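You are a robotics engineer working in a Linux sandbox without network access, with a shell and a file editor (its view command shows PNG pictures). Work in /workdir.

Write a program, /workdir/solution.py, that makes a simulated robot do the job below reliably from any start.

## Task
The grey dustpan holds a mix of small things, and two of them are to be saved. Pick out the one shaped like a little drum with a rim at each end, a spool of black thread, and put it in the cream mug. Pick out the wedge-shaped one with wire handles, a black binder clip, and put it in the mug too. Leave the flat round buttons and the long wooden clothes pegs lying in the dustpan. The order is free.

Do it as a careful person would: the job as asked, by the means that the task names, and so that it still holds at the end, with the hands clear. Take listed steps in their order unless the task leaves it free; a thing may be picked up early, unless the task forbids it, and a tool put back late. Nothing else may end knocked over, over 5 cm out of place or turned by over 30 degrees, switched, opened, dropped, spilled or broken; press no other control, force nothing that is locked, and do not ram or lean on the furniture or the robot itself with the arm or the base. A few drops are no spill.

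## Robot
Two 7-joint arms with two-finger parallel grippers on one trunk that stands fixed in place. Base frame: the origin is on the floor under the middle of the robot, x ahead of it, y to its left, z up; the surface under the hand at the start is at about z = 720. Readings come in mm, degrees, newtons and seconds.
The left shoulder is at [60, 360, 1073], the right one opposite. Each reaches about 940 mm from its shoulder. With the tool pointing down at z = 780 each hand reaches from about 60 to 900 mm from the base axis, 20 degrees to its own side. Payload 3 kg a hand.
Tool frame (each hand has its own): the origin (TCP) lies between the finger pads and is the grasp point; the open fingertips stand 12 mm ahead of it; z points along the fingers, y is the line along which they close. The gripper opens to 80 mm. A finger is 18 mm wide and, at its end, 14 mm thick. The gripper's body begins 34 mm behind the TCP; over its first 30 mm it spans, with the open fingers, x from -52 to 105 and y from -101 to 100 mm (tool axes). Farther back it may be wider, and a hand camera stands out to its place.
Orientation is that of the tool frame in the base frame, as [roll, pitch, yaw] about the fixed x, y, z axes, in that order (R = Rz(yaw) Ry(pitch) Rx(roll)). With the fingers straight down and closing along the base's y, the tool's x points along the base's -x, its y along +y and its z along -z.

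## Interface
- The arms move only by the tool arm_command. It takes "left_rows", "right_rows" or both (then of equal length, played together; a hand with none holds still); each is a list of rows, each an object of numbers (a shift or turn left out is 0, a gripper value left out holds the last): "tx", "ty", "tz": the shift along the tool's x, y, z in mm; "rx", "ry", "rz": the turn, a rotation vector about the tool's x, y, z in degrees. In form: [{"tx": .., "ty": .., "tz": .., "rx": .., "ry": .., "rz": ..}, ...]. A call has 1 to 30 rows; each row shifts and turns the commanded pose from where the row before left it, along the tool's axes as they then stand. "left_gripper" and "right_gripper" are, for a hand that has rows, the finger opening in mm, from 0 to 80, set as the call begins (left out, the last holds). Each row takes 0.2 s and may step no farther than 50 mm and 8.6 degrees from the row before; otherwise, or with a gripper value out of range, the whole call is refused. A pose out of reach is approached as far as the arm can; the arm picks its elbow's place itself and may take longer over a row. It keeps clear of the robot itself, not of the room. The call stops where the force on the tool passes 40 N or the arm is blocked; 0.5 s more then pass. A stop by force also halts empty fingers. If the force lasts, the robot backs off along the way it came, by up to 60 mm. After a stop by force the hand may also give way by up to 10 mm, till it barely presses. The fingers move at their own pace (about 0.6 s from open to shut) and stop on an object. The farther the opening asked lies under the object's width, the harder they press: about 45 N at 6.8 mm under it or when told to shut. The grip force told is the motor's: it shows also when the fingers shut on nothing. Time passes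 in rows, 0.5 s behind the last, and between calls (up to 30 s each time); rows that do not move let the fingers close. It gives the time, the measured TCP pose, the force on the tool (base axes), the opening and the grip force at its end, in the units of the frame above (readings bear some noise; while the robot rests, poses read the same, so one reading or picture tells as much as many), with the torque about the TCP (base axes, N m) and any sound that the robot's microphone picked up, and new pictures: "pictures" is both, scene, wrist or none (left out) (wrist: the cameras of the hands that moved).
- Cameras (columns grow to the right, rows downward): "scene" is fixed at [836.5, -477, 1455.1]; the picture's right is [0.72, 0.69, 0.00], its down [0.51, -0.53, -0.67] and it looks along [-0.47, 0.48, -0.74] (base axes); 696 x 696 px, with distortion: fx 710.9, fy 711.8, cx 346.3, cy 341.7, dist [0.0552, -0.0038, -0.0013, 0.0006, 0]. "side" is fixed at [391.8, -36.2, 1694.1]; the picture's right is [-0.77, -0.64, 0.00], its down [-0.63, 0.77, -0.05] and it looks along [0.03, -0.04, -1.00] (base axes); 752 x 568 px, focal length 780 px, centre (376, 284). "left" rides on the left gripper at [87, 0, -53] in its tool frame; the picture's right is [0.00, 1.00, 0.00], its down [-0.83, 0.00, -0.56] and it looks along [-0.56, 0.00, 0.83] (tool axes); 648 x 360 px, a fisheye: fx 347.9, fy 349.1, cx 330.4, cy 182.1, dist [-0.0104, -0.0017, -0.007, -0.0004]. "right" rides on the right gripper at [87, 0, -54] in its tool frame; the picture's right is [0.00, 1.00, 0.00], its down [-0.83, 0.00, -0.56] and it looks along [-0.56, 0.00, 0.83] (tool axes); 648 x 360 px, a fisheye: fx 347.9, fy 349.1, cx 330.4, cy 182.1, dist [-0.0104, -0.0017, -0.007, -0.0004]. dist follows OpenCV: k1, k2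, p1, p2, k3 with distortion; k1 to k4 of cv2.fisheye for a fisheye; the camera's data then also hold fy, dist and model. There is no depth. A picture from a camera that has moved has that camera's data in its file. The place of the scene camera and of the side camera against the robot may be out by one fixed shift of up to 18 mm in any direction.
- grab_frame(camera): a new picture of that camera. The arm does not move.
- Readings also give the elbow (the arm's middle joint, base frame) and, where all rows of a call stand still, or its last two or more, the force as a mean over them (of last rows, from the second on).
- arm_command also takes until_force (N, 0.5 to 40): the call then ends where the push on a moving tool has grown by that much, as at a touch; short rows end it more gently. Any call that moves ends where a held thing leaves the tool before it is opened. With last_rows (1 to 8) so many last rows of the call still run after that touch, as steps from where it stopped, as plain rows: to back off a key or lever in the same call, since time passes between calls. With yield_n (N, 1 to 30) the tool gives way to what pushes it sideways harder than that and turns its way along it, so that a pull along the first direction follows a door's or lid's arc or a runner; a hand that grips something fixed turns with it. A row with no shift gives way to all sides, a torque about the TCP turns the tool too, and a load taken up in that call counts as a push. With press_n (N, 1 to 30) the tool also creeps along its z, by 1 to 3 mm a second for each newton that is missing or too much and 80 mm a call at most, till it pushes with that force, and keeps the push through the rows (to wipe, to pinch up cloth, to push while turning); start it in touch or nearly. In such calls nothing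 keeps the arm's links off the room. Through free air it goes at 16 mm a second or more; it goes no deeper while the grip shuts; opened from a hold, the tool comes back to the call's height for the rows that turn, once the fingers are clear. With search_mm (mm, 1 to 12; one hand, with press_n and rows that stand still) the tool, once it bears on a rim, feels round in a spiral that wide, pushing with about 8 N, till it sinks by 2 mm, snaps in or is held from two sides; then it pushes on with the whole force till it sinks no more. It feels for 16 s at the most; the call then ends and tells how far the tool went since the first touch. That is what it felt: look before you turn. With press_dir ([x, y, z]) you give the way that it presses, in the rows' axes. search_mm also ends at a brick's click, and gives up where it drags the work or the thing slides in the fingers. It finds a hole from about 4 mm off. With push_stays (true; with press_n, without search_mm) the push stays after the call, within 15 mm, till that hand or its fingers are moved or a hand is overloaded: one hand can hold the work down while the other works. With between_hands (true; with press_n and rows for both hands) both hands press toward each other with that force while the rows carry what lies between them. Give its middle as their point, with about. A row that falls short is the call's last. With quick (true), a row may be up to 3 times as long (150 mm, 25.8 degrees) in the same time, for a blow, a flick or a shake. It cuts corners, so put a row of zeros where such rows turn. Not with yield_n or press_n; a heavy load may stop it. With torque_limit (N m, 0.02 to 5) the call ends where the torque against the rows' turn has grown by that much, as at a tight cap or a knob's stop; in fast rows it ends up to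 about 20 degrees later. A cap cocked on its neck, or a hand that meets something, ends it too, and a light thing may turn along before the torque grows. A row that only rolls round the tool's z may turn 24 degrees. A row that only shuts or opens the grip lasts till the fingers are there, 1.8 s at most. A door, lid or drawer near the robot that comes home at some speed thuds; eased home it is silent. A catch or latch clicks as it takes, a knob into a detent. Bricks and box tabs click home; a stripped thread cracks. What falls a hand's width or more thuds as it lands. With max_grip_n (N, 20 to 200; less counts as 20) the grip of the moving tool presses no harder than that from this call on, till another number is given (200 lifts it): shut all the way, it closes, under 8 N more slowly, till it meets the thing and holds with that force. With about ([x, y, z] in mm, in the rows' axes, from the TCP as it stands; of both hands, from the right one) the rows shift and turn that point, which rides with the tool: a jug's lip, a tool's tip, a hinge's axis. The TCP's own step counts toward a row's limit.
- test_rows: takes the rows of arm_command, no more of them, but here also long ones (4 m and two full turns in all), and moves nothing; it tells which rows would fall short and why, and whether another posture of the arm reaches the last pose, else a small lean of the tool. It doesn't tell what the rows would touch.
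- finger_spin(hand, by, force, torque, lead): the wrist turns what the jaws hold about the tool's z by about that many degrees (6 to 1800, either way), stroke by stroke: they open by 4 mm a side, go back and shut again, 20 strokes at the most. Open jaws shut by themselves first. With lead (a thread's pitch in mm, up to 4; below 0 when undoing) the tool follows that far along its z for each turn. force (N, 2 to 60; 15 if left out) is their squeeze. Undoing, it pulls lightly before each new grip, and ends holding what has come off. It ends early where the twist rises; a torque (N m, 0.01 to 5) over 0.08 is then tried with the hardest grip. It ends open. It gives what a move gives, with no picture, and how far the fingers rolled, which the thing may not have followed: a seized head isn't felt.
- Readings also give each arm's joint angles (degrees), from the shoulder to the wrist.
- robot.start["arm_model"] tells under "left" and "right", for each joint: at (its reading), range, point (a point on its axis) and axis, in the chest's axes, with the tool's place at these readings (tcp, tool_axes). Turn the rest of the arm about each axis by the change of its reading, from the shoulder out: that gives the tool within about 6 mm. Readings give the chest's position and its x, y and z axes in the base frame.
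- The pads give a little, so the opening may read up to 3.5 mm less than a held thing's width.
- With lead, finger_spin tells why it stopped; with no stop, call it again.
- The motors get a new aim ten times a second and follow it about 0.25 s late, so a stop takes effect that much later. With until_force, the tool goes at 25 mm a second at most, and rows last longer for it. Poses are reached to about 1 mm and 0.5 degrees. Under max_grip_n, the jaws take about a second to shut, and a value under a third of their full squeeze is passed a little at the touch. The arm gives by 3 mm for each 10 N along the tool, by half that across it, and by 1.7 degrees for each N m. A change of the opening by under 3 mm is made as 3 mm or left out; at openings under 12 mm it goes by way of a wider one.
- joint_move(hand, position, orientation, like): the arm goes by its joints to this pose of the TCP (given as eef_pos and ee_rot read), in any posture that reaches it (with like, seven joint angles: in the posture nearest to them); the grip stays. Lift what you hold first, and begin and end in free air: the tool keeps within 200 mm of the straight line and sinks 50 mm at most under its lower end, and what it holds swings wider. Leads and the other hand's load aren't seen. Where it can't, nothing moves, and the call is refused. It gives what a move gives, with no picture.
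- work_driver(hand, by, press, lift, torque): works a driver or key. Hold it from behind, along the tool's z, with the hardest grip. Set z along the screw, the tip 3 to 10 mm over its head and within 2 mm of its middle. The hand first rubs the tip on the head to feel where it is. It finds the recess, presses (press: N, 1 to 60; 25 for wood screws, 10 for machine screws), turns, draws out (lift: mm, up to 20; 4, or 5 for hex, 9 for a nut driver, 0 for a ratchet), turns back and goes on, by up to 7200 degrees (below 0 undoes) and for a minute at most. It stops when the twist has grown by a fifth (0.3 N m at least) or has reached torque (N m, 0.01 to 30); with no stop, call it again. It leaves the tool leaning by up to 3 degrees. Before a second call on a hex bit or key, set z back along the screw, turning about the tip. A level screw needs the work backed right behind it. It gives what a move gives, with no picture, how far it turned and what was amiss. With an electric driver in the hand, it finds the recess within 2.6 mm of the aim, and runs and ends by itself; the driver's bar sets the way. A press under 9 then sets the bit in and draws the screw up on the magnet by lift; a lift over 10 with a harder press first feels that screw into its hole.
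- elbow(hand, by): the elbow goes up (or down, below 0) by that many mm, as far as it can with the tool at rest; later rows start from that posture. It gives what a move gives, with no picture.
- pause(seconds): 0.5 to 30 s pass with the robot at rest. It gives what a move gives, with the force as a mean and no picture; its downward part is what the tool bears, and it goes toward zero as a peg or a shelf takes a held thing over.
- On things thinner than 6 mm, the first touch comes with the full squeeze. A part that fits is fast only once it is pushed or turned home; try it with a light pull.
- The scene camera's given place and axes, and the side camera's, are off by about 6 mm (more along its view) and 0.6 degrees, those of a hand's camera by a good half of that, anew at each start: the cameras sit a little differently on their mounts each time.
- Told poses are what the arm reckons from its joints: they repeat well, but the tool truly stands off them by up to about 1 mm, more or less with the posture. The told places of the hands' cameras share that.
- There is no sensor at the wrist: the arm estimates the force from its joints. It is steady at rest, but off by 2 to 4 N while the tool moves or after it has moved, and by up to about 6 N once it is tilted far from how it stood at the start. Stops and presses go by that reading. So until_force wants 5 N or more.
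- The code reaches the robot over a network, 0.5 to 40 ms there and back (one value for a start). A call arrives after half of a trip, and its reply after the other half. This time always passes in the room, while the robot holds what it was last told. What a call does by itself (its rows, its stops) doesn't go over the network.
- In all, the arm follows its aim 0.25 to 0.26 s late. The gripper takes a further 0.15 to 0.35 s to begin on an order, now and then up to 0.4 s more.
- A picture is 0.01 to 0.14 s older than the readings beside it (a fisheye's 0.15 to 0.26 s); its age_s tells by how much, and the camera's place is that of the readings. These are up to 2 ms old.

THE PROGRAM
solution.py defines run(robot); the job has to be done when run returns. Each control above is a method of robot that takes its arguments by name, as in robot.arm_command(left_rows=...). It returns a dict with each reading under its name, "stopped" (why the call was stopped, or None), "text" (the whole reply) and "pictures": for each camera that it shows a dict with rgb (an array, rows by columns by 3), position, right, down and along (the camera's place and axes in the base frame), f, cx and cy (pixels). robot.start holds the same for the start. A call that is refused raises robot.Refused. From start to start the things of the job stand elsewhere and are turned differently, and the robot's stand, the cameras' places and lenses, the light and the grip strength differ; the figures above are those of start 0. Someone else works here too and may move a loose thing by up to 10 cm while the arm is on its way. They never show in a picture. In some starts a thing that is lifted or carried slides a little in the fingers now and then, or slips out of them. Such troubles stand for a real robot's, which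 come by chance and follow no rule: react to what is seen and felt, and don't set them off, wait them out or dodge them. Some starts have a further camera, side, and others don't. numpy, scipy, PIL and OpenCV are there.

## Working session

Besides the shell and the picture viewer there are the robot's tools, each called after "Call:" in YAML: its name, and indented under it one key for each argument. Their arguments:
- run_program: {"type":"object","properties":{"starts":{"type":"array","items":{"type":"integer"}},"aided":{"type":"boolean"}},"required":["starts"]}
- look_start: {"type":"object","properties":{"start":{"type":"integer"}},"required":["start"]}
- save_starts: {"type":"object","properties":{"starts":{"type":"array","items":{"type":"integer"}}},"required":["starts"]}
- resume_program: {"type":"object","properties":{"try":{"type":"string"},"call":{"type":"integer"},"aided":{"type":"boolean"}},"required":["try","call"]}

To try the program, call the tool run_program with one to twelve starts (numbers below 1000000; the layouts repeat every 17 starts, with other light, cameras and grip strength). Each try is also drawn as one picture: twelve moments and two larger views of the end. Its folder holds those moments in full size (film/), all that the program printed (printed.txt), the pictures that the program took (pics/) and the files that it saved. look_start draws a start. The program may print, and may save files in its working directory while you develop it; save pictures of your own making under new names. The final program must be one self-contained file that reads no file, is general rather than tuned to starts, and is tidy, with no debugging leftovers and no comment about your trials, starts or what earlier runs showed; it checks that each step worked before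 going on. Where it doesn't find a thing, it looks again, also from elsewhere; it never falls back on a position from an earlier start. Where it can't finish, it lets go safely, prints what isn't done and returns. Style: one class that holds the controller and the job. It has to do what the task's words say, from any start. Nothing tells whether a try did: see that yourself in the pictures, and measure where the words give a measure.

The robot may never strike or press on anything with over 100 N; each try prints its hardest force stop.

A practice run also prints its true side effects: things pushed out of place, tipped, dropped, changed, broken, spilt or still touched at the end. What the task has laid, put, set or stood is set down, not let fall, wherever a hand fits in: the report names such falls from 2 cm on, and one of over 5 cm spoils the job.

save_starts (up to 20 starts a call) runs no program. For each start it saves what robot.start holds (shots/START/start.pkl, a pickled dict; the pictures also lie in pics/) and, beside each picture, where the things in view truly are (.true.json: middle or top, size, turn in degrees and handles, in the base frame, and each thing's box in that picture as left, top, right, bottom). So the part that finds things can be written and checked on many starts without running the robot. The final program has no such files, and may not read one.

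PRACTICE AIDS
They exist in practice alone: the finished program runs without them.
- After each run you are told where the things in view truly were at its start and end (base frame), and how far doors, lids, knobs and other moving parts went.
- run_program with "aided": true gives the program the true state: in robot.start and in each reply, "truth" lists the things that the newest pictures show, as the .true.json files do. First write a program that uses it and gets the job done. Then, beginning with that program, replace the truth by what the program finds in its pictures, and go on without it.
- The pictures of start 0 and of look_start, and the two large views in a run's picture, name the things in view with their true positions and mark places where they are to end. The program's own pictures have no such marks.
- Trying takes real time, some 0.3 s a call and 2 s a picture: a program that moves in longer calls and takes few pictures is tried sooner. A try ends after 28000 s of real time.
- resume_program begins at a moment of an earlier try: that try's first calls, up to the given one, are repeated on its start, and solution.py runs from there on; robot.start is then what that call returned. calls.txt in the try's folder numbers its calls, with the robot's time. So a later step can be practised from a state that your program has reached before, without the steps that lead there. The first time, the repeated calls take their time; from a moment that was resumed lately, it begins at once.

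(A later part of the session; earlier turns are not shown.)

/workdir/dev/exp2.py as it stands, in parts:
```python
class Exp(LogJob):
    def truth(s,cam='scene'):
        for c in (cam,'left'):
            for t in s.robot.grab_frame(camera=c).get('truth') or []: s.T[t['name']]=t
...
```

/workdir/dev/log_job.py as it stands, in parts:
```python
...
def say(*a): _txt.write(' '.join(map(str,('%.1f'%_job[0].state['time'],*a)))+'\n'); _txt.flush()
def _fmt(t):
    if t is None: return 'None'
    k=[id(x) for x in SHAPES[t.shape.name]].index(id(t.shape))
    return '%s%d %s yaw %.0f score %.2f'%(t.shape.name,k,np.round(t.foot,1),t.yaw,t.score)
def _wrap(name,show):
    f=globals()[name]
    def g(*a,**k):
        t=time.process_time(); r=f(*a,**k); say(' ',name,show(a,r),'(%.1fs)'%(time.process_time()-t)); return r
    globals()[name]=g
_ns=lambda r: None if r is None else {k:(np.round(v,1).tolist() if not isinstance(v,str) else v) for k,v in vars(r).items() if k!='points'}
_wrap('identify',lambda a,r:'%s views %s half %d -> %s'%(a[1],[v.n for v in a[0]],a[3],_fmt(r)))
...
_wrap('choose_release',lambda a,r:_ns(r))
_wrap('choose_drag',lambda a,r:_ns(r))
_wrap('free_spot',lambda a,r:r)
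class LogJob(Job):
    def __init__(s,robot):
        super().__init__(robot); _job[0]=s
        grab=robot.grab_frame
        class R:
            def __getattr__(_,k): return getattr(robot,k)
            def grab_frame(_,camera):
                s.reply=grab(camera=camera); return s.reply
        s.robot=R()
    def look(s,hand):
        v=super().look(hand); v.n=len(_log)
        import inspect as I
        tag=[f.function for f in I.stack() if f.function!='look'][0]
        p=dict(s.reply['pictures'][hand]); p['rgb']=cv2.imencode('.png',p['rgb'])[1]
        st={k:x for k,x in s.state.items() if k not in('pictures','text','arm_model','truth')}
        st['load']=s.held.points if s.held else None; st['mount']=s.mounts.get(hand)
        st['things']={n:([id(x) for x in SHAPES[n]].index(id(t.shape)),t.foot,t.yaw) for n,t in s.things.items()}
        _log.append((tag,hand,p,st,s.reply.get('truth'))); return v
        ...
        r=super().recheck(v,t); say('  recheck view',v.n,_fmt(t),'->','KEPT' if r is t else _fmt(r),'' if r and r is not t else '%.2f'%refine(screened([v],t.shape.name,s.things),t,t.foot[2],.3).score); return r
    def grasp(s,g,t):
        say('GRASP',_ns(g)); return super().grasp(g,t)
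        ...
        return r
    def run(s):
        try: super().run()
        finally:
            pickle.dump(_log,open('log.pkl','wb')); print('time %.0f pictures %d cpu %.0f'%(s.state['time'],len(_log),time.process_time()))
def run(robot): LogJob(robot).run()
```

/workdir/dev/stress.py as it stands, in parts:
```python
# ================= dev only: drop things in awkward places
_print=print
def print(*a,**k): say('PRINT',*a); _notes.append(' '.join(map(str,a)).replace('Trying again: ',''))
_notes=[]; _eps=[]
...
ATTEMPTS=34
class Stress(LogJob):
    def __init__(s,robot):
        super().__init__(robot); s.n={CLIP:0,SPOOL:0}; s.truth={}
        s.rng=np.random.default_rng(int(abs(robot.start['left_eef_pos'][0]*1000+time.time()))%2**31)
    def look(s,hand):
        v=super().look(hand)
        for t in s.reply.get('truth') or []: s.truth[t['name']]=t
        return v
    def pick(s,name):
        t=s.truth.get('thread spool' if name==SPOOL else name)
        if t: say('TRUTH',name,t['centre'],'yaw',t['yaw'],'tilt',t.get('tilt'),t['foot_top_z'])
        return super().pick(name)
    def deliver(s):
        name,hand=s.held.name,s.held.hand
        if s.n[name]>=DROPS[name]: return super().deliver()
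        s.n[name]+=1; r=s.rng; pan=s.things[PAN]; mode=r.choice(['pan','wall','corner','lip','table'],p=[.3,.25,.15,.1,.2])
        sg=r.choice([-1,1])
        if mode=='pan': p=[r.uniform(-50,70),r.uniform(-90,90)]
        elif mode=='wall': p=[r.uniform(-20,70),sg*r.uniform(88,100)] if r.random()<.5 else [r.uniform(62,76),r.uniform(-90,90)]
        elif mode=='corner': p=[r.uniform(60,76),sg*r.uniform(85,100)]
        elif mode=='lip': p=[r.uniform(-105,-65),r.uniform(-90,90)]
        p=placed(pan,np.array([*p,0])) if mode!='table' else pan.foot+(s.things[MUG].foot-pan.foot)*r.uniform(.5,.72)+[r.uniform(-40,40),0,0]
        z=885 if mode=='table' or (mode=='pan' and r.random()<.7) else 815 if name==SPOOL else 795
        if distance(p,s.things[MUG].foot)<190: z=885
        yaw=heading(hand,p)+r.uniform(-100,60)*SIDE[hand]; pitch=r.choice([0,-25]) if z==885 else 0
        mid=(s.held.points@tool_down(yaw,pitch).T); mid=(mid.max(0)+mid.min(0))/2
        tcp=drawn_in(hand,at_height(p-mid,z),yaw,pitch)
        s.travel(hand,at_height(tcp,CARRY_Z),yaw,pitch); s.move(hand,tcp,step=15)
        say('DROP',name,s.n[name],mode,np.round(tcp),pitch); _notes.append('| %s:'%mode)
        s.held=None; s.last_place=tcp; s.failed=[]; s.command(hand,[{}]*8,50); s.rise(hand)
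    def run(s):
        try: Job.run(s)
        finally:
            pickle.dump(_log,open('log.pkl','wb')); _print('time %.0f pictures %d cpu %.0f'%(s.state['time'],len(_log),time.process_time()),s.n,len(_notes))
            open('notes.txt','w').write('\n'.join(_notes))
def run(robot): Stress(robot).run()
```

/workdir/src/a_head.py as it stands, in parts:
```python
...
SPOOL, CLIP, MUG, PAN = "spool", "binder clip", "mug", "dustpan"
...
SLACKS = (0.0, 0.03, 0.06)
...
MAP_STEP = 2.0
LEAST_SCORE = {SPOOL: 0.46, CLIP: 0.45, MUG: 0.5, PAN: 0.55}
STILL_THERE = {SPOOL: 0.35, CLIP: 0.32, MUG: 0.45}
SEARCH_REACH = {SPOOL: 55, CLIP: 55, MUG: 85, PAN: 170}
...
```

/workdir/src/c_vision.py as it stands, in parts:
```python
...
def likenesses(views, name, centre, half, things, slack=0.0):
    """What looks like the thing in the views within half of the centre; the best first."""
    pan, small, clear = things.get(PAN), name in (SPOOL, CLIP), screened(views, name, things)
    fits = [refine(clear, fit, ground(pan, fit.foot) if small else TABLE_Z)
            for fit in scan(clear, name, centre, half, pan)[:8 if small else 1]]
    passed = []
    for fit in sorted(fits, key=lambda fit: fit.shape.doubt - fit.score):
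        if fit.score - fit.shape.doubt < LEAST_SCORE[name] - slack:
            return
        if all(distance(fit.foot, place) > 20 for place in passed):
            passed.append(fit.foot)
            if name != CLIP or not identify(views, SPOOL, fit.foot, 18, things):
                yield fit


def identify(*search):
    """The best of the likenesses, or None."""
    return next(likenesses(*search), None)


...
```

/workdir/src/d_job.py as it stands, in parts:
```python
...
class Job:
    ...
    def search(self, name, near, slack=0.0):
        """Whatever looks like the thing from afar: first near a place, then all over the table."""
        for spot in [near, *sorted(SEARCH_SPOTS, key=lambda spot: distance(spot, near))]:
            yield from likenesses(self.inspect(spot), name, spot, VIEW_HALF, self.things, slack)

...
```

```bash
cd /workdir/dev; sed -n 262,275p ../runs/011_start6/log.txt | sed 's/binder //' | cut -c1-170; echo; grep -n 'views \[15[0-9]\|views \[16[0-5]' ../runs/011_start3/log.txt | grep spool | cut -c1-100; awk '$1>1500 && $1<1560' ../runs/011_start3/log.txt | grep -v 'identify' | cut -c1-150 | head -24
```

```text
587.8   choose_drag {'hand': 'left', 'tcp': [606.6, 200.6, 763.5], 'yaw': 51.8, 'pitch': 0, 'cost': 12.4, 'shift': [-8.3, -47.3, 0.0]} (0.3s)
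587.8   choose_drag {'hand': 'right', 'tcp': [602.3, 195.1, 763.5], 'yaw': 51.8, 'pitch': 0, 'cost': 13.8, 'shift': [-8.3, -47.3, 0.0]} (0.2s)
590.3 left move [606.6 200.6 885. ] 52 0 err 0.8 0.3 gap 0.0 F [-2.4, -0.7, 1.4]  
594.6 left move [606.6 200.6 808.5] 52 0 err 0.4 0.2 gap 0.0 F [-1.2, 0.7, 1.7]  
594.6   recheck view 84 spool1 [606.6 200.6 723.5] yaw 7 score 0.59 -> spool1 [606.9 200.1 723.5] yaw 7 score 0.57 
597.9 left move [606.7 200.3 758.5] None 0.0 err 0.6 0.0 gap 0.0 F [-0.3, 1.2, 2.4]  
597.9 PRINT Trying again: the top of the spool wasn't felt.
600.4 left move [607.2 200.1 885. ] None 0.0 err 1.3 0.0 gap 0.0 F [-1.0, -0.2, -1.0]  
602.5 left move [567.2 179.  967.4] 29 -14 err 0.8 0.2 gap 0.0 F [-0.7, 1.5, 1.6]  
607.2 left move [585.  239.9 967.4] -61 -14 err 1.0 0.1 gap 0.0 F [-1.3, 0.6, 2.3]  
607.2   identify dustpan views [85, 86] half 110 -> dustpan0 [541.3 103.  720. ] yaw -0 score 0.79 (1.3s)
607.2   identify spool views [85, 86] half 165 -> None (1.4s)
613.3 left move [599.1 121.6 967.4] 24 -14 err 0.8 0.2 gap 0.0 F [0.0, 0.9, 0.4]  
616.9 left move [621.6 180.9 967.4] -66 -14 err 0.5 0.2 gap 0.0 F [-1.4, 0.3, 1.3]  

537:1463.0   identify spool views [163, 164, 165] half 25 -> spool0 [587.  116.8 723.5] yaw 0 score 
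1506.9 left move [599.1 121.6 967.4] 24 -14 err 0.4 0.2 gap 80.0 F [2.3, -1.8, -0.9]  
1510.4 left move [621.6 180.9 967.4] -66 -14 err 0.5 0.4 gap 80.0 F [1.7, -1.1, -0.6]  
1517.4 left move [ 430.  470. 1050.] 0 0.0 err 0.8 0.4 gap 80.0 F [1.0, -2.7, -0.6]  
1520.3 right move [ 599.1 -121.6  967.4] -24 -14 err 0.8 0.4 gap 80.0 F [3.1, 1.7, -0.3]  
1523.9 right move [ 621.6 -180.9  967.4] 66 -14 err 0.5 0.1 gap 80.0 F [0.9, 3.0, 0.7]  
1533.0 right move [ 430. -470. 1050.] 0 0.0 err 2.5 0.5 gap 80.0 F [2.4, 1.7, 1.1]  
1536.5 left move [791.9  94.6 949.2] 30 0 err 1.1 0.4 gap 80.0 F [1.6, -1.5, -1.5]  
1540.1 left move [828.1 232.5 949.2] -60 0 err 0.8 0.1 gap 80.0 F [2.1, -1.2, -1.6]  
1545.6 left move [315.6 133.2 967.4] 9 -14 err 0.6 0.1 gap 80.0 F [2.8, -1.4, -0.5]  
1549.2 left move [353.2 184.4 967.4] -81 -14 err 0.5 0.0 gap 80.0 F [1.4, -1.0, -1.4]  
1554.8 left move [ 430.  470. 1050.] 0 0.0 err 1.2 0.3 gap 80.0 F [1.4, -1.4, -1.8]  
1558.3 right move [791.9 -94.6 949.2] -30 0 err 1.8 0.3 gap 80.0 F [1.4, 1.9, 0.5]  
```

```bash
cd /workdir && python3 - <<'P'
s=open('src/a_head.py').read()
s=s.replace("{SPOOL: 0.46, CLIP: 0.45","{SPOOL: 0.4, CLIP: 0.45").replace("STILL_THERE = {SPOOL: 0.35","STILL_THERE = {SPOOL: 0.3")
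open('src/a_head.py','w').write(s)
s=open('src/c_vision.py').read()
s=s.replace("identify(views, SPOOL, fit.foot, 18, things):","identify(views, SPOOL, fit.foot, 18, things, -0.06):")
open('src/c_vision.py','w').write(s)
s=open('dev/log_job.py').read()
s=s.replace("_wrap('choose_drag',lambda a,r:_ns(r))\n","_wrap('choose_plan',lambda a,r:_ns(r))\n").replace("if k!='points'}","if k not in('points','offsets') and v is not None}")
s=s.replace("    def grasp(s,g,t):","""    def search(s,*a):
        for t in super().search(*a): say('  guess',len(_log)-2,_fmt(t)); yield t
    def drag(s,g,t):
        say('DRAG',_ns(g)); return super().drag(g,t)
    def grasp(s,g,t):""")
s=s.replace("class LogJob(Job):","""_print=print; _notes=[]
def print(*a,**k): say('PRINT',*a); _notes.append(' '.join(map(str,a)).replace('Trying again: ',''))
class LogJob(Job):""")
s=s.replace("print('time %.0f pictures %d cpu %.0f'%(s.state['time'],len(_log),time.process_time()))","open('notes.txt','w').write('\\n'.join(_notes)); _print('pictures %d cpu %.0f'%(len(_log),time.process_time()),len(_notes),_notes[-1:])")
s=s.replace("    def look(s,hand):\n        v=super().look(hand); v.n=len(_log)","""    truth={}
    def pick(s,thing,views):
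        name=thing.shape.name; t=s.truth.get('thread spool' if name==SPOOL else name)
        if t: say('TRUTH',name,t['centre'],'yaw',t['yaw'],'tilt',t.get('tilt'))
        return super().pick(thing,views)
    def look(s,hand):
        v=super().look(hand); v.n=len(_log)
        for t in s.reply.get('truth') or []: s.truth[t['name']]=t""")
open('dev/log_job.py','w').write(s)
s=open('dev/stress.py').read()
a=s.index("_print=print"); b=s.index("class Stress")
s=s[:a]+"DROPS={CLIP:5,SPOOL:4}\nATTEMPTS=20; SLACKS=(0,.04)\n"+s[b:]
a=s.index("    def look(s,hand):"); b=s.index("    def deliver")
s=s[:a]+s[b:]
s=s[:s.index("    def run(s):")]+"def run(robot): Stress(robot).run()\n"
s=s.replace("; s.truth={}","")
s=s.replace("['pan','wall','corner','lip','table'],p=[.3,.25,.15,.1,.2]","['pan','wall','corner','lip','table'],p=[.25,.25,.15,.1,.25]").replace("r.uniform(.5,.72)","r.uniform(.5,.8)")
open('dev/stress.py','w').write(s)
P
dev/build.sh log_job stress && OMP_NUM_THREADS=1 timeout 550 python3 -u dev/smoke.py 40 | tail -5; tail -5 /tmp/smoke/log.txt | cut -c1-150; grep -c . /tmp/smoke/log.txt
```

```text
1123 solution.py
smoke ok
4.5 right move [ 599.1 -121.6  967.4] -24 -14 err 0.0 0.0 gap 80.0 F [0.5, -1.8, -0.9]  
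4.5 right move [ 621.6 -180.9  967.4] 66 -14 err 0.0 0.0 gap 80.0 F [0.5, -1.8, -0.9]  
4.5   identify mug views [21, 22] half 110 -> mug0 [ 722.7 -189.3  720. ] yaw 181 score 0.66 (3.0s)
4.5   guess 21 spool0 [590.3  15.1 720. ] yaw 0 score 0.76
4.5 right move [590.3  15.1 885. ] 115 0.0 err 0.0 0.0 gap 80.0 F [0.5, -1.8, -0.9]  
73
```

Call:
run_program:
  starts: [2,4,7,9]
  aided: true

```text
start 2: the program ran to its end; ended at 1952 s after 724 calls; force stops 0; side effects: thread spool on the floor; picture: runs/015_start2/film.png
truly, at the start (base frame, mm): thread spool middle [540.0, 60.0, 745.0], turned 90.0 degrees; mug middle [542.0, -227.0, 767.0], turned 65.0 degrees; binder clip middle [600.0, 140.0, 732.0], turned 90.0 degrees; clothes peg middle [530.0, 181.0, 729.0], turned 90.0 degrees; button middle [530.0, 130.0, 726.0], turned 90.0 degrees; marker pen middle [350.0, -290.0, 729.0], turned 102.0 degrees; dustpan middle [608.0, 100.0, 752.0], turned 180.0 degrees; tape dispenser middle [340.0, -100.0, 756.0], turned 82.0 degrees; button middle [600.0, 80.0, 725.0], turned 90.0 degrees; button middle [520.0, 10.0, 726.0], turned 90.0 degrees; clothes peg middle [610.0, 20.0, 728.0], turned 90.0 degrees
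truly, at the end (base frame, mm): thread spool middle [516.0, 380.0, 14.0], turned 146.0 degrees; mug middle [542.0, -227.0, 767.0], turned 65.0 degrees; binder clip middle [534.0, -244.0, 729.0], turned -71.0 degrees; marker pen middle [350.0, -290.0, 729.0], turned 102.0 degrees; clothes peg middle [483.0, 182.0, 729.0], turned 94.0 degrees
truly, parts that move: M pouch zip pull turns from 0 (shut) to 175 (open) degrees: -0 at the start, -0 to -0 on the way, -0 at the end; M pouch zip slider slides from 191 (shut) to 0 (open) mm: 0 at the start, 0 to 0 on the way, 0 at the end; L pouch zip pull turns from 0 (shut) to 175 (open) degrees: -0 at the start, -0 to -0 on the way, -0 at the end; L pouch zip slider slides from 191 (shut) to 0 (open) mm: 0 at the start, 0 to 0 on the way, 0 at the end
pictures 263 cpu 456 15 ['Not done: the spool has not been seen in the mug.']

start 4: the program ran to its end; ended at 1581 s after 540 calls; force stops 0; side effects: dustpan was pushed out of place; picture: runs/015_start4/film.png
truly, at the start (base frame, mm): thread spool middle [540.0, 110.0, 745.0], turned 90.0 degrees; mug middle [750.0, -96.0, 767.0], turned 87.0 degrees; binder clip middle [600.0, 190.0, 732.0], turned 90.0 degrees; clothes peg middle [530.0, 231.0, 729.0], turned 90.0 degrees; dustpan middle [608.0, 150.0, 752.0], turned -180.0 degrees; button middle [530.0, 180.0, 726.0], turned 90.0 degrees; button middle [600.0, 130.0, 725.0], turned 90.0 degrees; clothes peg middle [610.0, 70.0, 728.0], turned 90.0 degrees; marker pen middle [350.0, -240.0, 729.0], turned 102.0 degrees; button middle [520.0, 60.0, 726.0], turned 90.0 degrees; tape dispenser middle [340.0, -50.0, 756.0], turned 82.0 degrees
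truly, at the end (base frame, mm): thread spool middle [756.0, -112.0, 741.0], turned 19.0 degrees; mug middle [750.0, -96.0, 767.0], turned 87.0 degrees; binder clip middle [735.0, -119.0, 752.0], turned -62.0 degrees; clothes peg middle [495.0, 294.0, 729.0], turned 97.0 degrees; marker pen middle [350.0, -240.0, 729.0], turned 102.0 degrees; button middle [521.0, 232.0, 725.0], turned 82.0 degrees; dustpan middle [553.0, 201.0, 752.0], turned 172.0 degrees; button middle [543.0, 183.0, 725.0], turned 82.0 degrees
truly, parts that move: M pouch zip pull turns from 0 (shut) to 175 (open) degrees: -0 at the start, -0 to -0 on the way, -0 at the end; L pouch zip pull turns from 0 (shut) to 175 (open) degrees: -0 at the start, -0 to -0 on the way, -0 at the end; M pouch zip slider slides from 191 (shut) to 0 (open) mm: 0 at the start, 0 to 0 on the way, 0 at the end; L pouch zip slider slides from 191 (shut) to 0 (open) mm: 0 at the start, 0 to 0 on the way, 0 at the end
pictures 177 cpu 390 16 ['The spool and the binder clip are in the mug.']

start 7: the program ran to its end; ended at 1797 s after 656 calls; force stops 1, the hardest at 40 N; side effects: thread spool on the floor; picture: runs/015_start7/film.png
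truly, at the start (base frame, mm): thread spool middle [590.0, 110.0, 745.0], turned 90.0 degrees; mug middle [606.0, -231.0, 767.0], turned -60.0 degrees; binder clip middle [650.0, 190.0, 732.0], turned 90.0 degrees; marker pen middle [400.0, -240.0, 729.0], turned 102.0 degrees; clothes peg middle [580.0, 231.0, 729.0], turned 90.0 degrees; button middle [580.0, 180.0, 726.0], turned 90.0 degrees; tape dispenser middle [390.0, -50.0, 756.0], turned 82.0 degrees; dustpan middle [658.0, 150.0, 752.0], turned -180.0 degrees; button middle [650.0, 130.0, 725.0], turned 90.0 degrees; button middle [570.0, 60.0, 726.0], turned 90.0 degrees; clothes peg middle [660.0, 70.0, 728.0], turned 90.0 degrees
truly, at the end (base frame, mm): thread spool middle [-147.0, 870.0, 14.0], turned 27.0 degrees; mug middle [606.0, -231.0, 767.0], turned -60.0 degrees; binder clip middle [593.0, -215.0, 735.0], turned 108.0 degrees; marker pen middle [400.0, -240.0, 729.0], turned 102.0 degrees; clothes peg middle [582.0, 233.0, 729.0], turned 90.0 degrees
truly, parts that move: M pouch zip pull turns from 0 (shut) to 175 (open) degrees: -0 at the start, -0 to -0 on the way, -0 at the end; M pouch zip slider slides from 191 (shut) to 0 (open) mm: 0 at the start, 0 to 0 on the way, 0 at the end; L pouch zip pull turns from 0 (shut) to 175 (open) degrees: -0 at the start, -0 to -0 on the way, -0 at the end; L pouch zip slider slides from 191 (shut) to 0 (open) mm: 0 at the start, 0 to 0 on the way, 0 at the end
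pictures 260 cpu 477 14 ['Not done: the spool has not been seen in the mug.']

start 9: the program ran to its end; ended at 1279 s after 428 calls; force stops 0; side effects: clothes peg was pushed out of place; binder clip was dropped, not set down; picture: runs/015_start9/film.png
truly, at the start (base frame, mm): thread spool middle [590.0, 60.0, 745.0], turned 90.0 degrees; mug middle [653.0, -279.0, 767.0], turned 35.0 degrees; binder clip middle [650.0, 140.0, 732.0], turned 90.0 degrees; clothes peg middle [580.0, 181.0, 729.0], turned 90.0 degrees; button middle [580.0, 130.0, 726.0], turned 90.0 degrees; dustpan middle [658.0, 100.0, 752.0], turned 180.0 degrees; button middle [650.0, 80.0, 725.0], turned 90.0 degrees; clothes peg middle [660.0, 20.0, 728.0], turned 90.0 degrees; button middle [570.0, 10.0, 726.0], turned 90.0 degrees; tape dispenser middle [390.0, -100.0, 756.0], turned 82.0 degrees; marker pen middle [400.0, -290.0, 729.0], turned 102.0 degrees
truly, at the end (base frame, mm): thread spool middle [629.0, -293.0, 741.0], turned -80.0 degrees; mug middle [653.0, -279.0, 767.0], turned 35.0 degrees; binder clip middle [655.0, -285.0, 752.0], turned -74.0 degrees; marker pen middle [400.0, -290.0, 729.0], turned 102.0 degrees
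truly, parts that move: M pouch zip pull turns from 0 (shut) to 175 (open) degrees: -0 at the start, -0 to -0 on the way, -0 at the end; M pouch zip slider slides from 191 (shut) to 0 (open) mm: 0 at the start, 0 to 0 on the way, 0 at the end; L pouch zip slider slides from 191 (shut) to 0 (open) mm: 0 at the start, 0 to 0 on the way, 0 at the end; L pouch zip pull turns from 0 (shut) to 175 (open) degrees: -0 at the start, -0 to -0 on the way, -0 at the end
pictures 149 cpu 369 10 ['The spool and the binder clip are in the mug.']
```

```bash
cd /workdir; ls; ls runs | tail -20; wc -l src/*.py; cat dev/build.sh; cat dev/stress.py
```

```text
__pycache__
dev
pics
runs
shots
solution.py
src
src_v1
src_v2
start0
010_start16
010_start3
010_start5
010_start6
010_start8
011_start1
011_start16
011_start3
011_start5
011_start6
011_start8
012_start101
012_start102
012_start103
013_start0
014_start0
015_start2
015_start4
015_start7
015_start9
   44 src/a_head.py
  214 src/b_shapes.py
  409 src/c_vision.py
  351 src/d_job.py
 1018 total
#!/bin/bash
cd /workdir; python3 - "$@" <<'P'
import sys
parts=[open(f'src/{f}.py').read().strip('\n') for f in ('a_head','b_shapes','c_vision','d_job')]
open('solution.py','w').write('\n\n\n'.join(parts)+'\n'+''.join(open(f'dev/{f}.py').read() for f in sys.argv[1:]))
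P
python3 -m py_compile solution.py && wc -l solution.py

# ================= dev only: drop things in awkward places
DROPS={CLIP:5,SPOOL:4}
ATTEMPTS=20; SLACKS=(0,.04)
class Stress(LogJob):
    def __init__(s,robot):
        super().__init__(robot); s.n={CLIP:0,SPOOL:0}
        s.rng=np.random.default_rng(int(abs(robot.start['left_eef_pos'][0]*1000+time.time()))%2**31)
    def deliver(s):
        name,hand=s.held.name,s.held.hand
        if s.n[name]>=DROPS[name]: return super().deliver()
        s.n[name]+=1; r=s.rng; pan=s.things[PAN]; mode=r.choice(['pan','wall','corner','lip','table'],p=[.25,.25,.15,.1,.25])
        sg=r.choice([-1,1])
        if mode=='pan': p=[r.uniform(-50,70),r.uniform(-90,90)]
        elif mode=='wall': p=[r.uniform(-20,70),sg*r.uniform(88,100)] if r.random()<.5 else [r.uniform(62,76),r.uniform(-90,90)]
        elif mode=='corner': p=[r.uniform(60,76),sg*r.uniform(85,100)]
        elif mode=='lip': p=[r.uniform(-105,-65),r.uniform(-90,90)]
        p=placed(pan,np.array([*p,0])) if mode!='table' else pan.foot+(s.things[MUG].foot-pan.foot)*r.uniform(.5,.8)+[r.uniform(-40,40),0,0]
        z=885 if mode=='table' or (mode=='pan' and r.random()<.7) else 815 if name==SPOOL else 795
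        if distance(p,s.things[MUG].foot)<190: z=885
        yaw=heading(hand,p)+r.uniform(-100,60)*SIDE[hand]; pitch=r.choice([0,-25]) if z==885 else 0
        mid=(s.held.points@tool_down(yaw,pitch).T); mid=(mid.max(0)+mid.min(0))/2
        tcp=drawn_in(hand,at_height(p-mid,z),yaw,pitch)
        s.travel(hand,at_height(tcp,CARRY_Z),yaw,pitch); s.move(hand,tcp,step=15)
        say('DROP',name,s.n[name],mode,np.round(tcp),pitch); _notes.append('| %s:'%mode)
        s.held=None; s.last_place=tcp; s.failed=[]; s.command(hand,[{}]*8,50); s.rise(hand)
def run(robot): Stress(robot).run()
```

```bash
cd /workdir; cat src/a_head.py src/b_shapes.py
```

```text
"""Take the spool of thread and the binder clip out of the dustpan and put them in the mug.

Things are found by drawing their shapes as a hand camera would see them and matching the
drawings against the pictures. Grasps are chosen against a height map of what stands around.
Lengths are in mm, angles in degrees, forces in N, places in the base frame.
"""
from functools import lru_cache
from itertools import chain, product
from types import SimpleNamespace

import cv2
import numpy as np
from scipy.spatial.transform import Rotation

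SPOOL, CLIP, MUG, PAN = "spool", "binder clip", "mug", "dustpan"
BLACK, PALE, GREY = range(3)

TABLE_Z = 720.0
MUG_HEIGHT, MUG_OUTER, MUG_INNER, MUG_FLOOR = 95.0, 39.5, 36.0, 7.0
SPOOL_CORE = 19.0
PAN_FLOOR, PAN_LIP, PAN_WALL, PEG_HEIGHT = 3.5, 7.8, 48.0, 12.0

SIDE = {"left": 1, "right": -1}
SHOULDER = np.array([60.0, 360.0, 1073.0])
WRIST_BACK, WRIST_ASIDE, ARM_REACH, WRIST_SWING = 207.0, 88.0, 700.0, 145.0
ROW_KEYS = ("tx", "ty", "tz", "rx", "ry", "rz")
CAMERA_PLACE, CAMERA_AIM = np.array([87.0, 0.0, -53.0]), np.array([-0.56, 0.0, 0.83])
PARK = np.array([430.0, 470.0, 1050.0])
# The dark pad's edge that faces the hand camera, in the tool frame, with the fingers shut.
PAD_OUTLINE = [(9, -0.8, 9.6), (9, 10, 9.6), (9, 10, -6.1), (9, 1.2, -13.1)]

CARRY_Z = TABLE_Z + MUG_HEIGHT + 70
GRIP_FORCE, TOUCH_FORCE, DRAG_FORCE = 40, 7, 6
PITCHES = (0, 12, -12, 24, -24, -36, -45)
DRAG_COST = 16
ATTEMPTS, FAILURES_AT_A_PLACE = 16, 5
SLACKS = (0.0, 0.03, 0.06)
LEAST_AREA = 60
MAP_STEP = 2.0
LEAST_SCORE = {SPOOL: 0.4, CLIP: 0.45, MUG: 0.5, PAN: 0.55}
STILL_THERE = {SPOOL: 0.3, CLIP: 0.32, MUG: 0.45}
SEARCH_REACH = {SPOOL: 55, CLIP: 55, MUG: 85, PAN: 170}
VIEW_HALF = 165
SEARCH_SPOTS = [(x, y) for x in (640, 360, 900) for y in (140, -140, 420, -420, -700)]
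# ---------------------------------------------------------------- geometry

def turn(x=0.0, y=0.0, z=0.0):
    """Rotation about the fixed x, y and z axes, in that order."""
    return Rotation.from_euler("xyz", [x, y, z], degrees=True).as_matrix()


def tool_down(yaw, pitch=0.0, roll=0.0):
    """Tool axes with the fingers down and the camera looking toward yaw."""
    return turn(roll, -pitch, yaw) @ np.diag([-1.0, 1.0, -1.0])


def box(xs, ys, zs):
    return np.array(list(product(xs, ys, zs)), float)


def ring(radius, *heights):
    angles = np.linspace(0, 2 * np.pi, 24, endpoint=False)
    return np.array([[radius * np.cos(a), radius * np.sin(a), z] for z in heights for a in angles])


def grid(centre, half, step):
    """Square grid of (x, y) around a centre; columns run along x and rows along y."""
    ticks = step * np.arange(-round(half / step), round(half / step) + 1)
    return np.stack(np.meshgrid(centre[0] + ticks, centre[1] + ticks), -1)


def at_height(xy, z):
    xy = np.asarray(xy, float)[..., :2]
    return np.concatenate([xy, np.broadcast_to(z, xy.shape[:-1])[..., None]], -1)


def cast(points, eye, z):
    """Where the points show on the level z when seen from eye."""
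    return eye[:2] + (points[:, :2] - eye[:2]) * (z - eye[2]) / (points[:, 2:] - eye[2])


def footprint(cells, outlines):
    """The cells of a grid that the convex outlines cover."""
    mask = np.zeros(cells.shape[:2], np.uint8)
    for outline in outlines:
        corners = 16 * (outline[:, :2] - cells[0, 0]) / (cells[1, 1] - cells[0, 0])
        cv2.fillConvexPoly(mask, cv2.convexHull(np.rint(corners).astype(np.int32)), 1, cv2.LINE_8, 4)
    return mask


# ---------------------------------------------------------------- shapes of the things
# A part is (corners of a convex piece, paint, shade). A shape is a thing in one way of resting.

ALONG, ACROSS, ANY, LOW = (0, 180), (90, 270), range(0, 360, 15), (2.5, 5, 8)
PAN_RAMP = np.vstack([box([-111], [-120, 120], [0]), box([-64], [-120, 120], [PAN_LIP])])


def spool_parts():
    parts = [(ring(12, -17.5, 17.5), BLACK, 30)]
    for end in (-1, 1):
        parts += [(ring(14, 17.5 * end, 21.5 * end), PALE, 220), (ring(3.2, 21.6 * end), BLACK, 30)]
    return parts


def clip_parts():
    """The origin is in the middle of the body; the wire handles point along -x."""
    parts = [(box([9], [-16, 16], [-7.6, 7.6]), BLACK, 45)]
    wire = [(-10, 12), (-15, 5.5), (-37, 6.3), (-41.5, 3.5), (-42.5, 0)]
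    for side in (-1, 1):
        slope = np.vstack([box([9], [-16, 16], [7 * side]), box([-11.5], [-16, 16], [side])])
        end = np.vstack([box([9], [16 * side], [-7, 7]), box([-11.5], [16 * side], [-1, 1])])
        parts += [(box([-6.5, 9], [-16, 16], [7.6 * side]), BLACK, 50),
                  (slope, BLACK, 35), (end, BLACK, 10)]
        parts += [(np.array([[x, y * side, 0] for x, y in pair]), None, 165)
                  for pair in zip(wire, wire[1:])]
    return parts


def mug_parts():
    """The handle points along +x."""
    bow = [box([x - 5, x + 5], [-6, 6], [z - 5, z + 5])
           for x, z in ((42, 78), (58, 78), (69, 67), (71, 52), (66, 38), (55, 28), (42, 26))]
    return [(ring(MUG_OUTER, 0, MUG_HEIGHT), PALE, 230), (ring(MUG_INNER, MUG_HEIGHT), PALE, 170),
            *((np.vstack(pair), PALE, 230) for pair in zip(bow, bow[1:]))]


def pan_parts():
    """The origin is under the middle of the tray; the handle points along +x."""
    parts = [(box([-64, 106], [-120, 120], [PAN_FLOOR]), GREY, 200),
             (PAN_RAMP, GREY, 30),
             (box([107], [-122, 122], [0, 48]), GREY, 70),
             (np.vstack([box([108], [-11, 11], [44]), box([234], [-11, 11], [56])]), GREY, 200)]
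    for y in (-121, 121):
        parts.append((np.array([[-98, y, 2], [55, y, 48], [108, y, 48], [108, y, 0]], float), GREY, 70))
    return parts


def pan_walls():
    """The dustpan's walls and the comb on its back, with some room for error."""
    slope = ((-110, 0), (55, PAN_WALL), (110, PAN_WALL), (110, 0))
    return [box([104, 111], [-124, 124], [0, PAN_WALL]), box([94, 111], [-124, 124], [PAN_WALL]),
            *(np.array([[x, side * y, z] for y in (118, 125) for x, z in slope]) for side in (-1, 1))]


def make_shape(name, parts, axes, yaws, level, pixel, grips=(), ledges=(), rolls=False, doubt=0.0):
    """Set the parts down on z = 0, turned by axes.

    yaws are the turns worth trying, level is the height of the telling edges and pixel the grain
    of a search. A grip is (x of its middle, heights of the fingertips, yaws of the hand, width,
    how far the fingers may stand aside, cost), all against the shape as it rests. A ledge is
    (x, height) of a place that the shut fingers can press on to slide it. A way of resting that
    other things easily mimic has a doubt, which its score must make up for.
    """
    parts = [(corners @ axes.T, paint, shade) for corners, paint, shade in parts]
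    foot = [0, 0, min(corners[:, 2].min() for corners, _, _ in parts)]
    parts = [(corners - foot, paint, shade) for corners, paint, shade in parts]
    return SimpleNamespace(name=name, parts=parts, points=np.vstack([corners for corners, _, _ in parts]),
                           yaws=yaws, level=level, pixel=pixel, grips=grips, rolls=rolls, doubt=doubt,
                           ledges=[(x, [z], ALONG + ACROSS if rolls else ANY, 0, 0 if rolls else 9, 0)
                                   for x, z in ledges])


SHAPES = {
    SPOOL: [make_shape(SPOOL, spool_parts(), turn(), [0], 36, 1.3,
                       [(0, (21, 28), ANY, 28, 0, 0)], [(0, 43)]),
            make_shape(SPOOL, spool_parts(), turn(y=90), range(0, 180, 15), 14, 1.3,
                       [(0, LOW, ALONG, 24, 5, 0), (0, LOW, ACROSS, 43, 9, 4)], [(0, 23)], rolls=True)],
    CLIP: [make_shape(CLIP, clip_parts(), turn(y=-7), range(0, 360, 12), 12, 1.3,
                      [(1, LOW, ALONG, 32, 6, 0), (-26, [1.5], ALONG, 13, 6, 6), (-16, [2], ACROSS, 52, 5, 6)],
                      [(1, 17), (-27, 7)]),
           make_shape(CLIP, clip_parts(), turn(y=90), range(0, 180, 15), 14, 1.3,
                      [(0, (9, 14), ALONG, 32, 4, 0), (0, [28], ALONG, 13, 4, 4), (0, [9], ACROSS, 15, 7, 6)]),
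           make_shape(CLIP, clip_parts(), turn(x=90), range(0, 360, 15), 20, 1.3,
                      [(2, (10, 18), ALONG, 15, 4, 0), (-16, [9], ACROSS, 52, 0, 8)], [(2, 32)], doubt=0.07)],
    MUG: [make_shape(MUG, mug_parts(), turn(), range(0, 360, 8), MUG_HEIGHT, 2.0)],
    PAN: [make_shape(PAN, pan_parts(), turn(), range(0, 360, 6), 10, 4.0)],
}


# The room that a hand wants around a thing's foot.
BERTH = np.vstack([ring(radius, 10 + 0.6 * radius) for radius in range(20, 110, 5)])


def placed(thing, points):
    """Points given against a thing's shape, in the base frame."""
    return thing.foot + points @ turn(z=thing.yaw).T


def altered(item, **changes):
    return SimpleNamespace(**{**vars(item), **changes})


def distance(a, b):
    return float(np.hypot(a[0] - b[0], a[1] - b[1]))


# ---------------------------------------------------------------- the arms

@lru_cache
def finger_points(gap):
    """Points on the outline of both fingers, in the tool frame."""
    levels = [(12, 15, 9), (3, 15, 9), (-6, 15, 9), (-14, 21, 10), (-22, 27.5, 10.5), (-33, 27.5, 10.5)]
    return np.array([[wide * a, side * (gap / 2 + thick * b), z]
                     for z, thick, wide in levels
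                     for side, a, b in product((-1, 1), (-1, -0.5, 0, 0.5, 1), (0, 0.33, 0.67, 1))])


@lru_cache
def hand_points(gap):
    """Points on the fingers and on the underside of the gripper's body and camera."""
    across, middle = np.linspace(-101, 101, 35), np.linspace(-35, 35, 13)
    return np.vstack([finger_points(gap), box(np.linspace(-22, 22, 9), across, [-34]),
                      box(np.linspace(-52, 52, 19), across, [-43]),
                      box(np.linspace(57, 105, 9), middle, [-38]), box([-52, 105], middle, [-55, -70, -85])])


def shoulder(hand):
    return SHOULDER * [1, SIDE[hand], 1]


def heading(hand, point):
    x, y = np.asarray(point)[:2] - shoulder(hand)[:2]
    return np.degrees(np.arctan2(y, x))


def wrist_yaw(hand, point, yaw):
    """The yaw, give or take full turns, nearest the middle of the wrist's range, and how far off it is."""
    middle = heading(hand, point) - 45 * SIDE[hand]
    off = (yaw - middle + 180) % 360 - 180
    return middle + off, abs(off)


def stretch(hand, tcp, yaw=0.0, pitch=0.0):
    """How far the wrist is from the shoulder with the tool at this pose."""
    fingers = tool_down(yaw, pitch)[:, 2]
    arm = tcp - WRIST_BACK * fingers - shoulder(hand)
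    along = arm @ fingers
    return np.hypot(along, np.linalg.norm(arm - along * fingers) - WRIST_ASIDE)


def reaches(hand, tcp, yaw, pitch=0.0):
    return stretch(hand, tcp, yaw, pitch) < ARM_REACH and wrist_yaw(hand, tcp, yaw)[1] < WRIST_SWING


def drawn_in(hand, tcp, yaw, pitch=0.0):
    """The place, moved toward the shoulder as far as is needed to reach it."""
    inward = turn(z=heading(hand, tcp)) @ [-10, 0, 0]
    for _ in range(50):
        if stretch(hand, tcp, yaw, pitch) < ARM_REACH:
            break
        tcp = tcp + inward
    return tcp


def attitude(hand, tcp, axes):
    """The yaw, pitch and roll of these tool axes, as tool_down takes them."""
    roll, pitch, yaw = Rotation.from_matrix(axes @ tool_down(0)).as_euler("xyz", degrees=True)
    return np.array([wrist_yaw(hand, tcp, yaw)[0], -pitch, roll])
```

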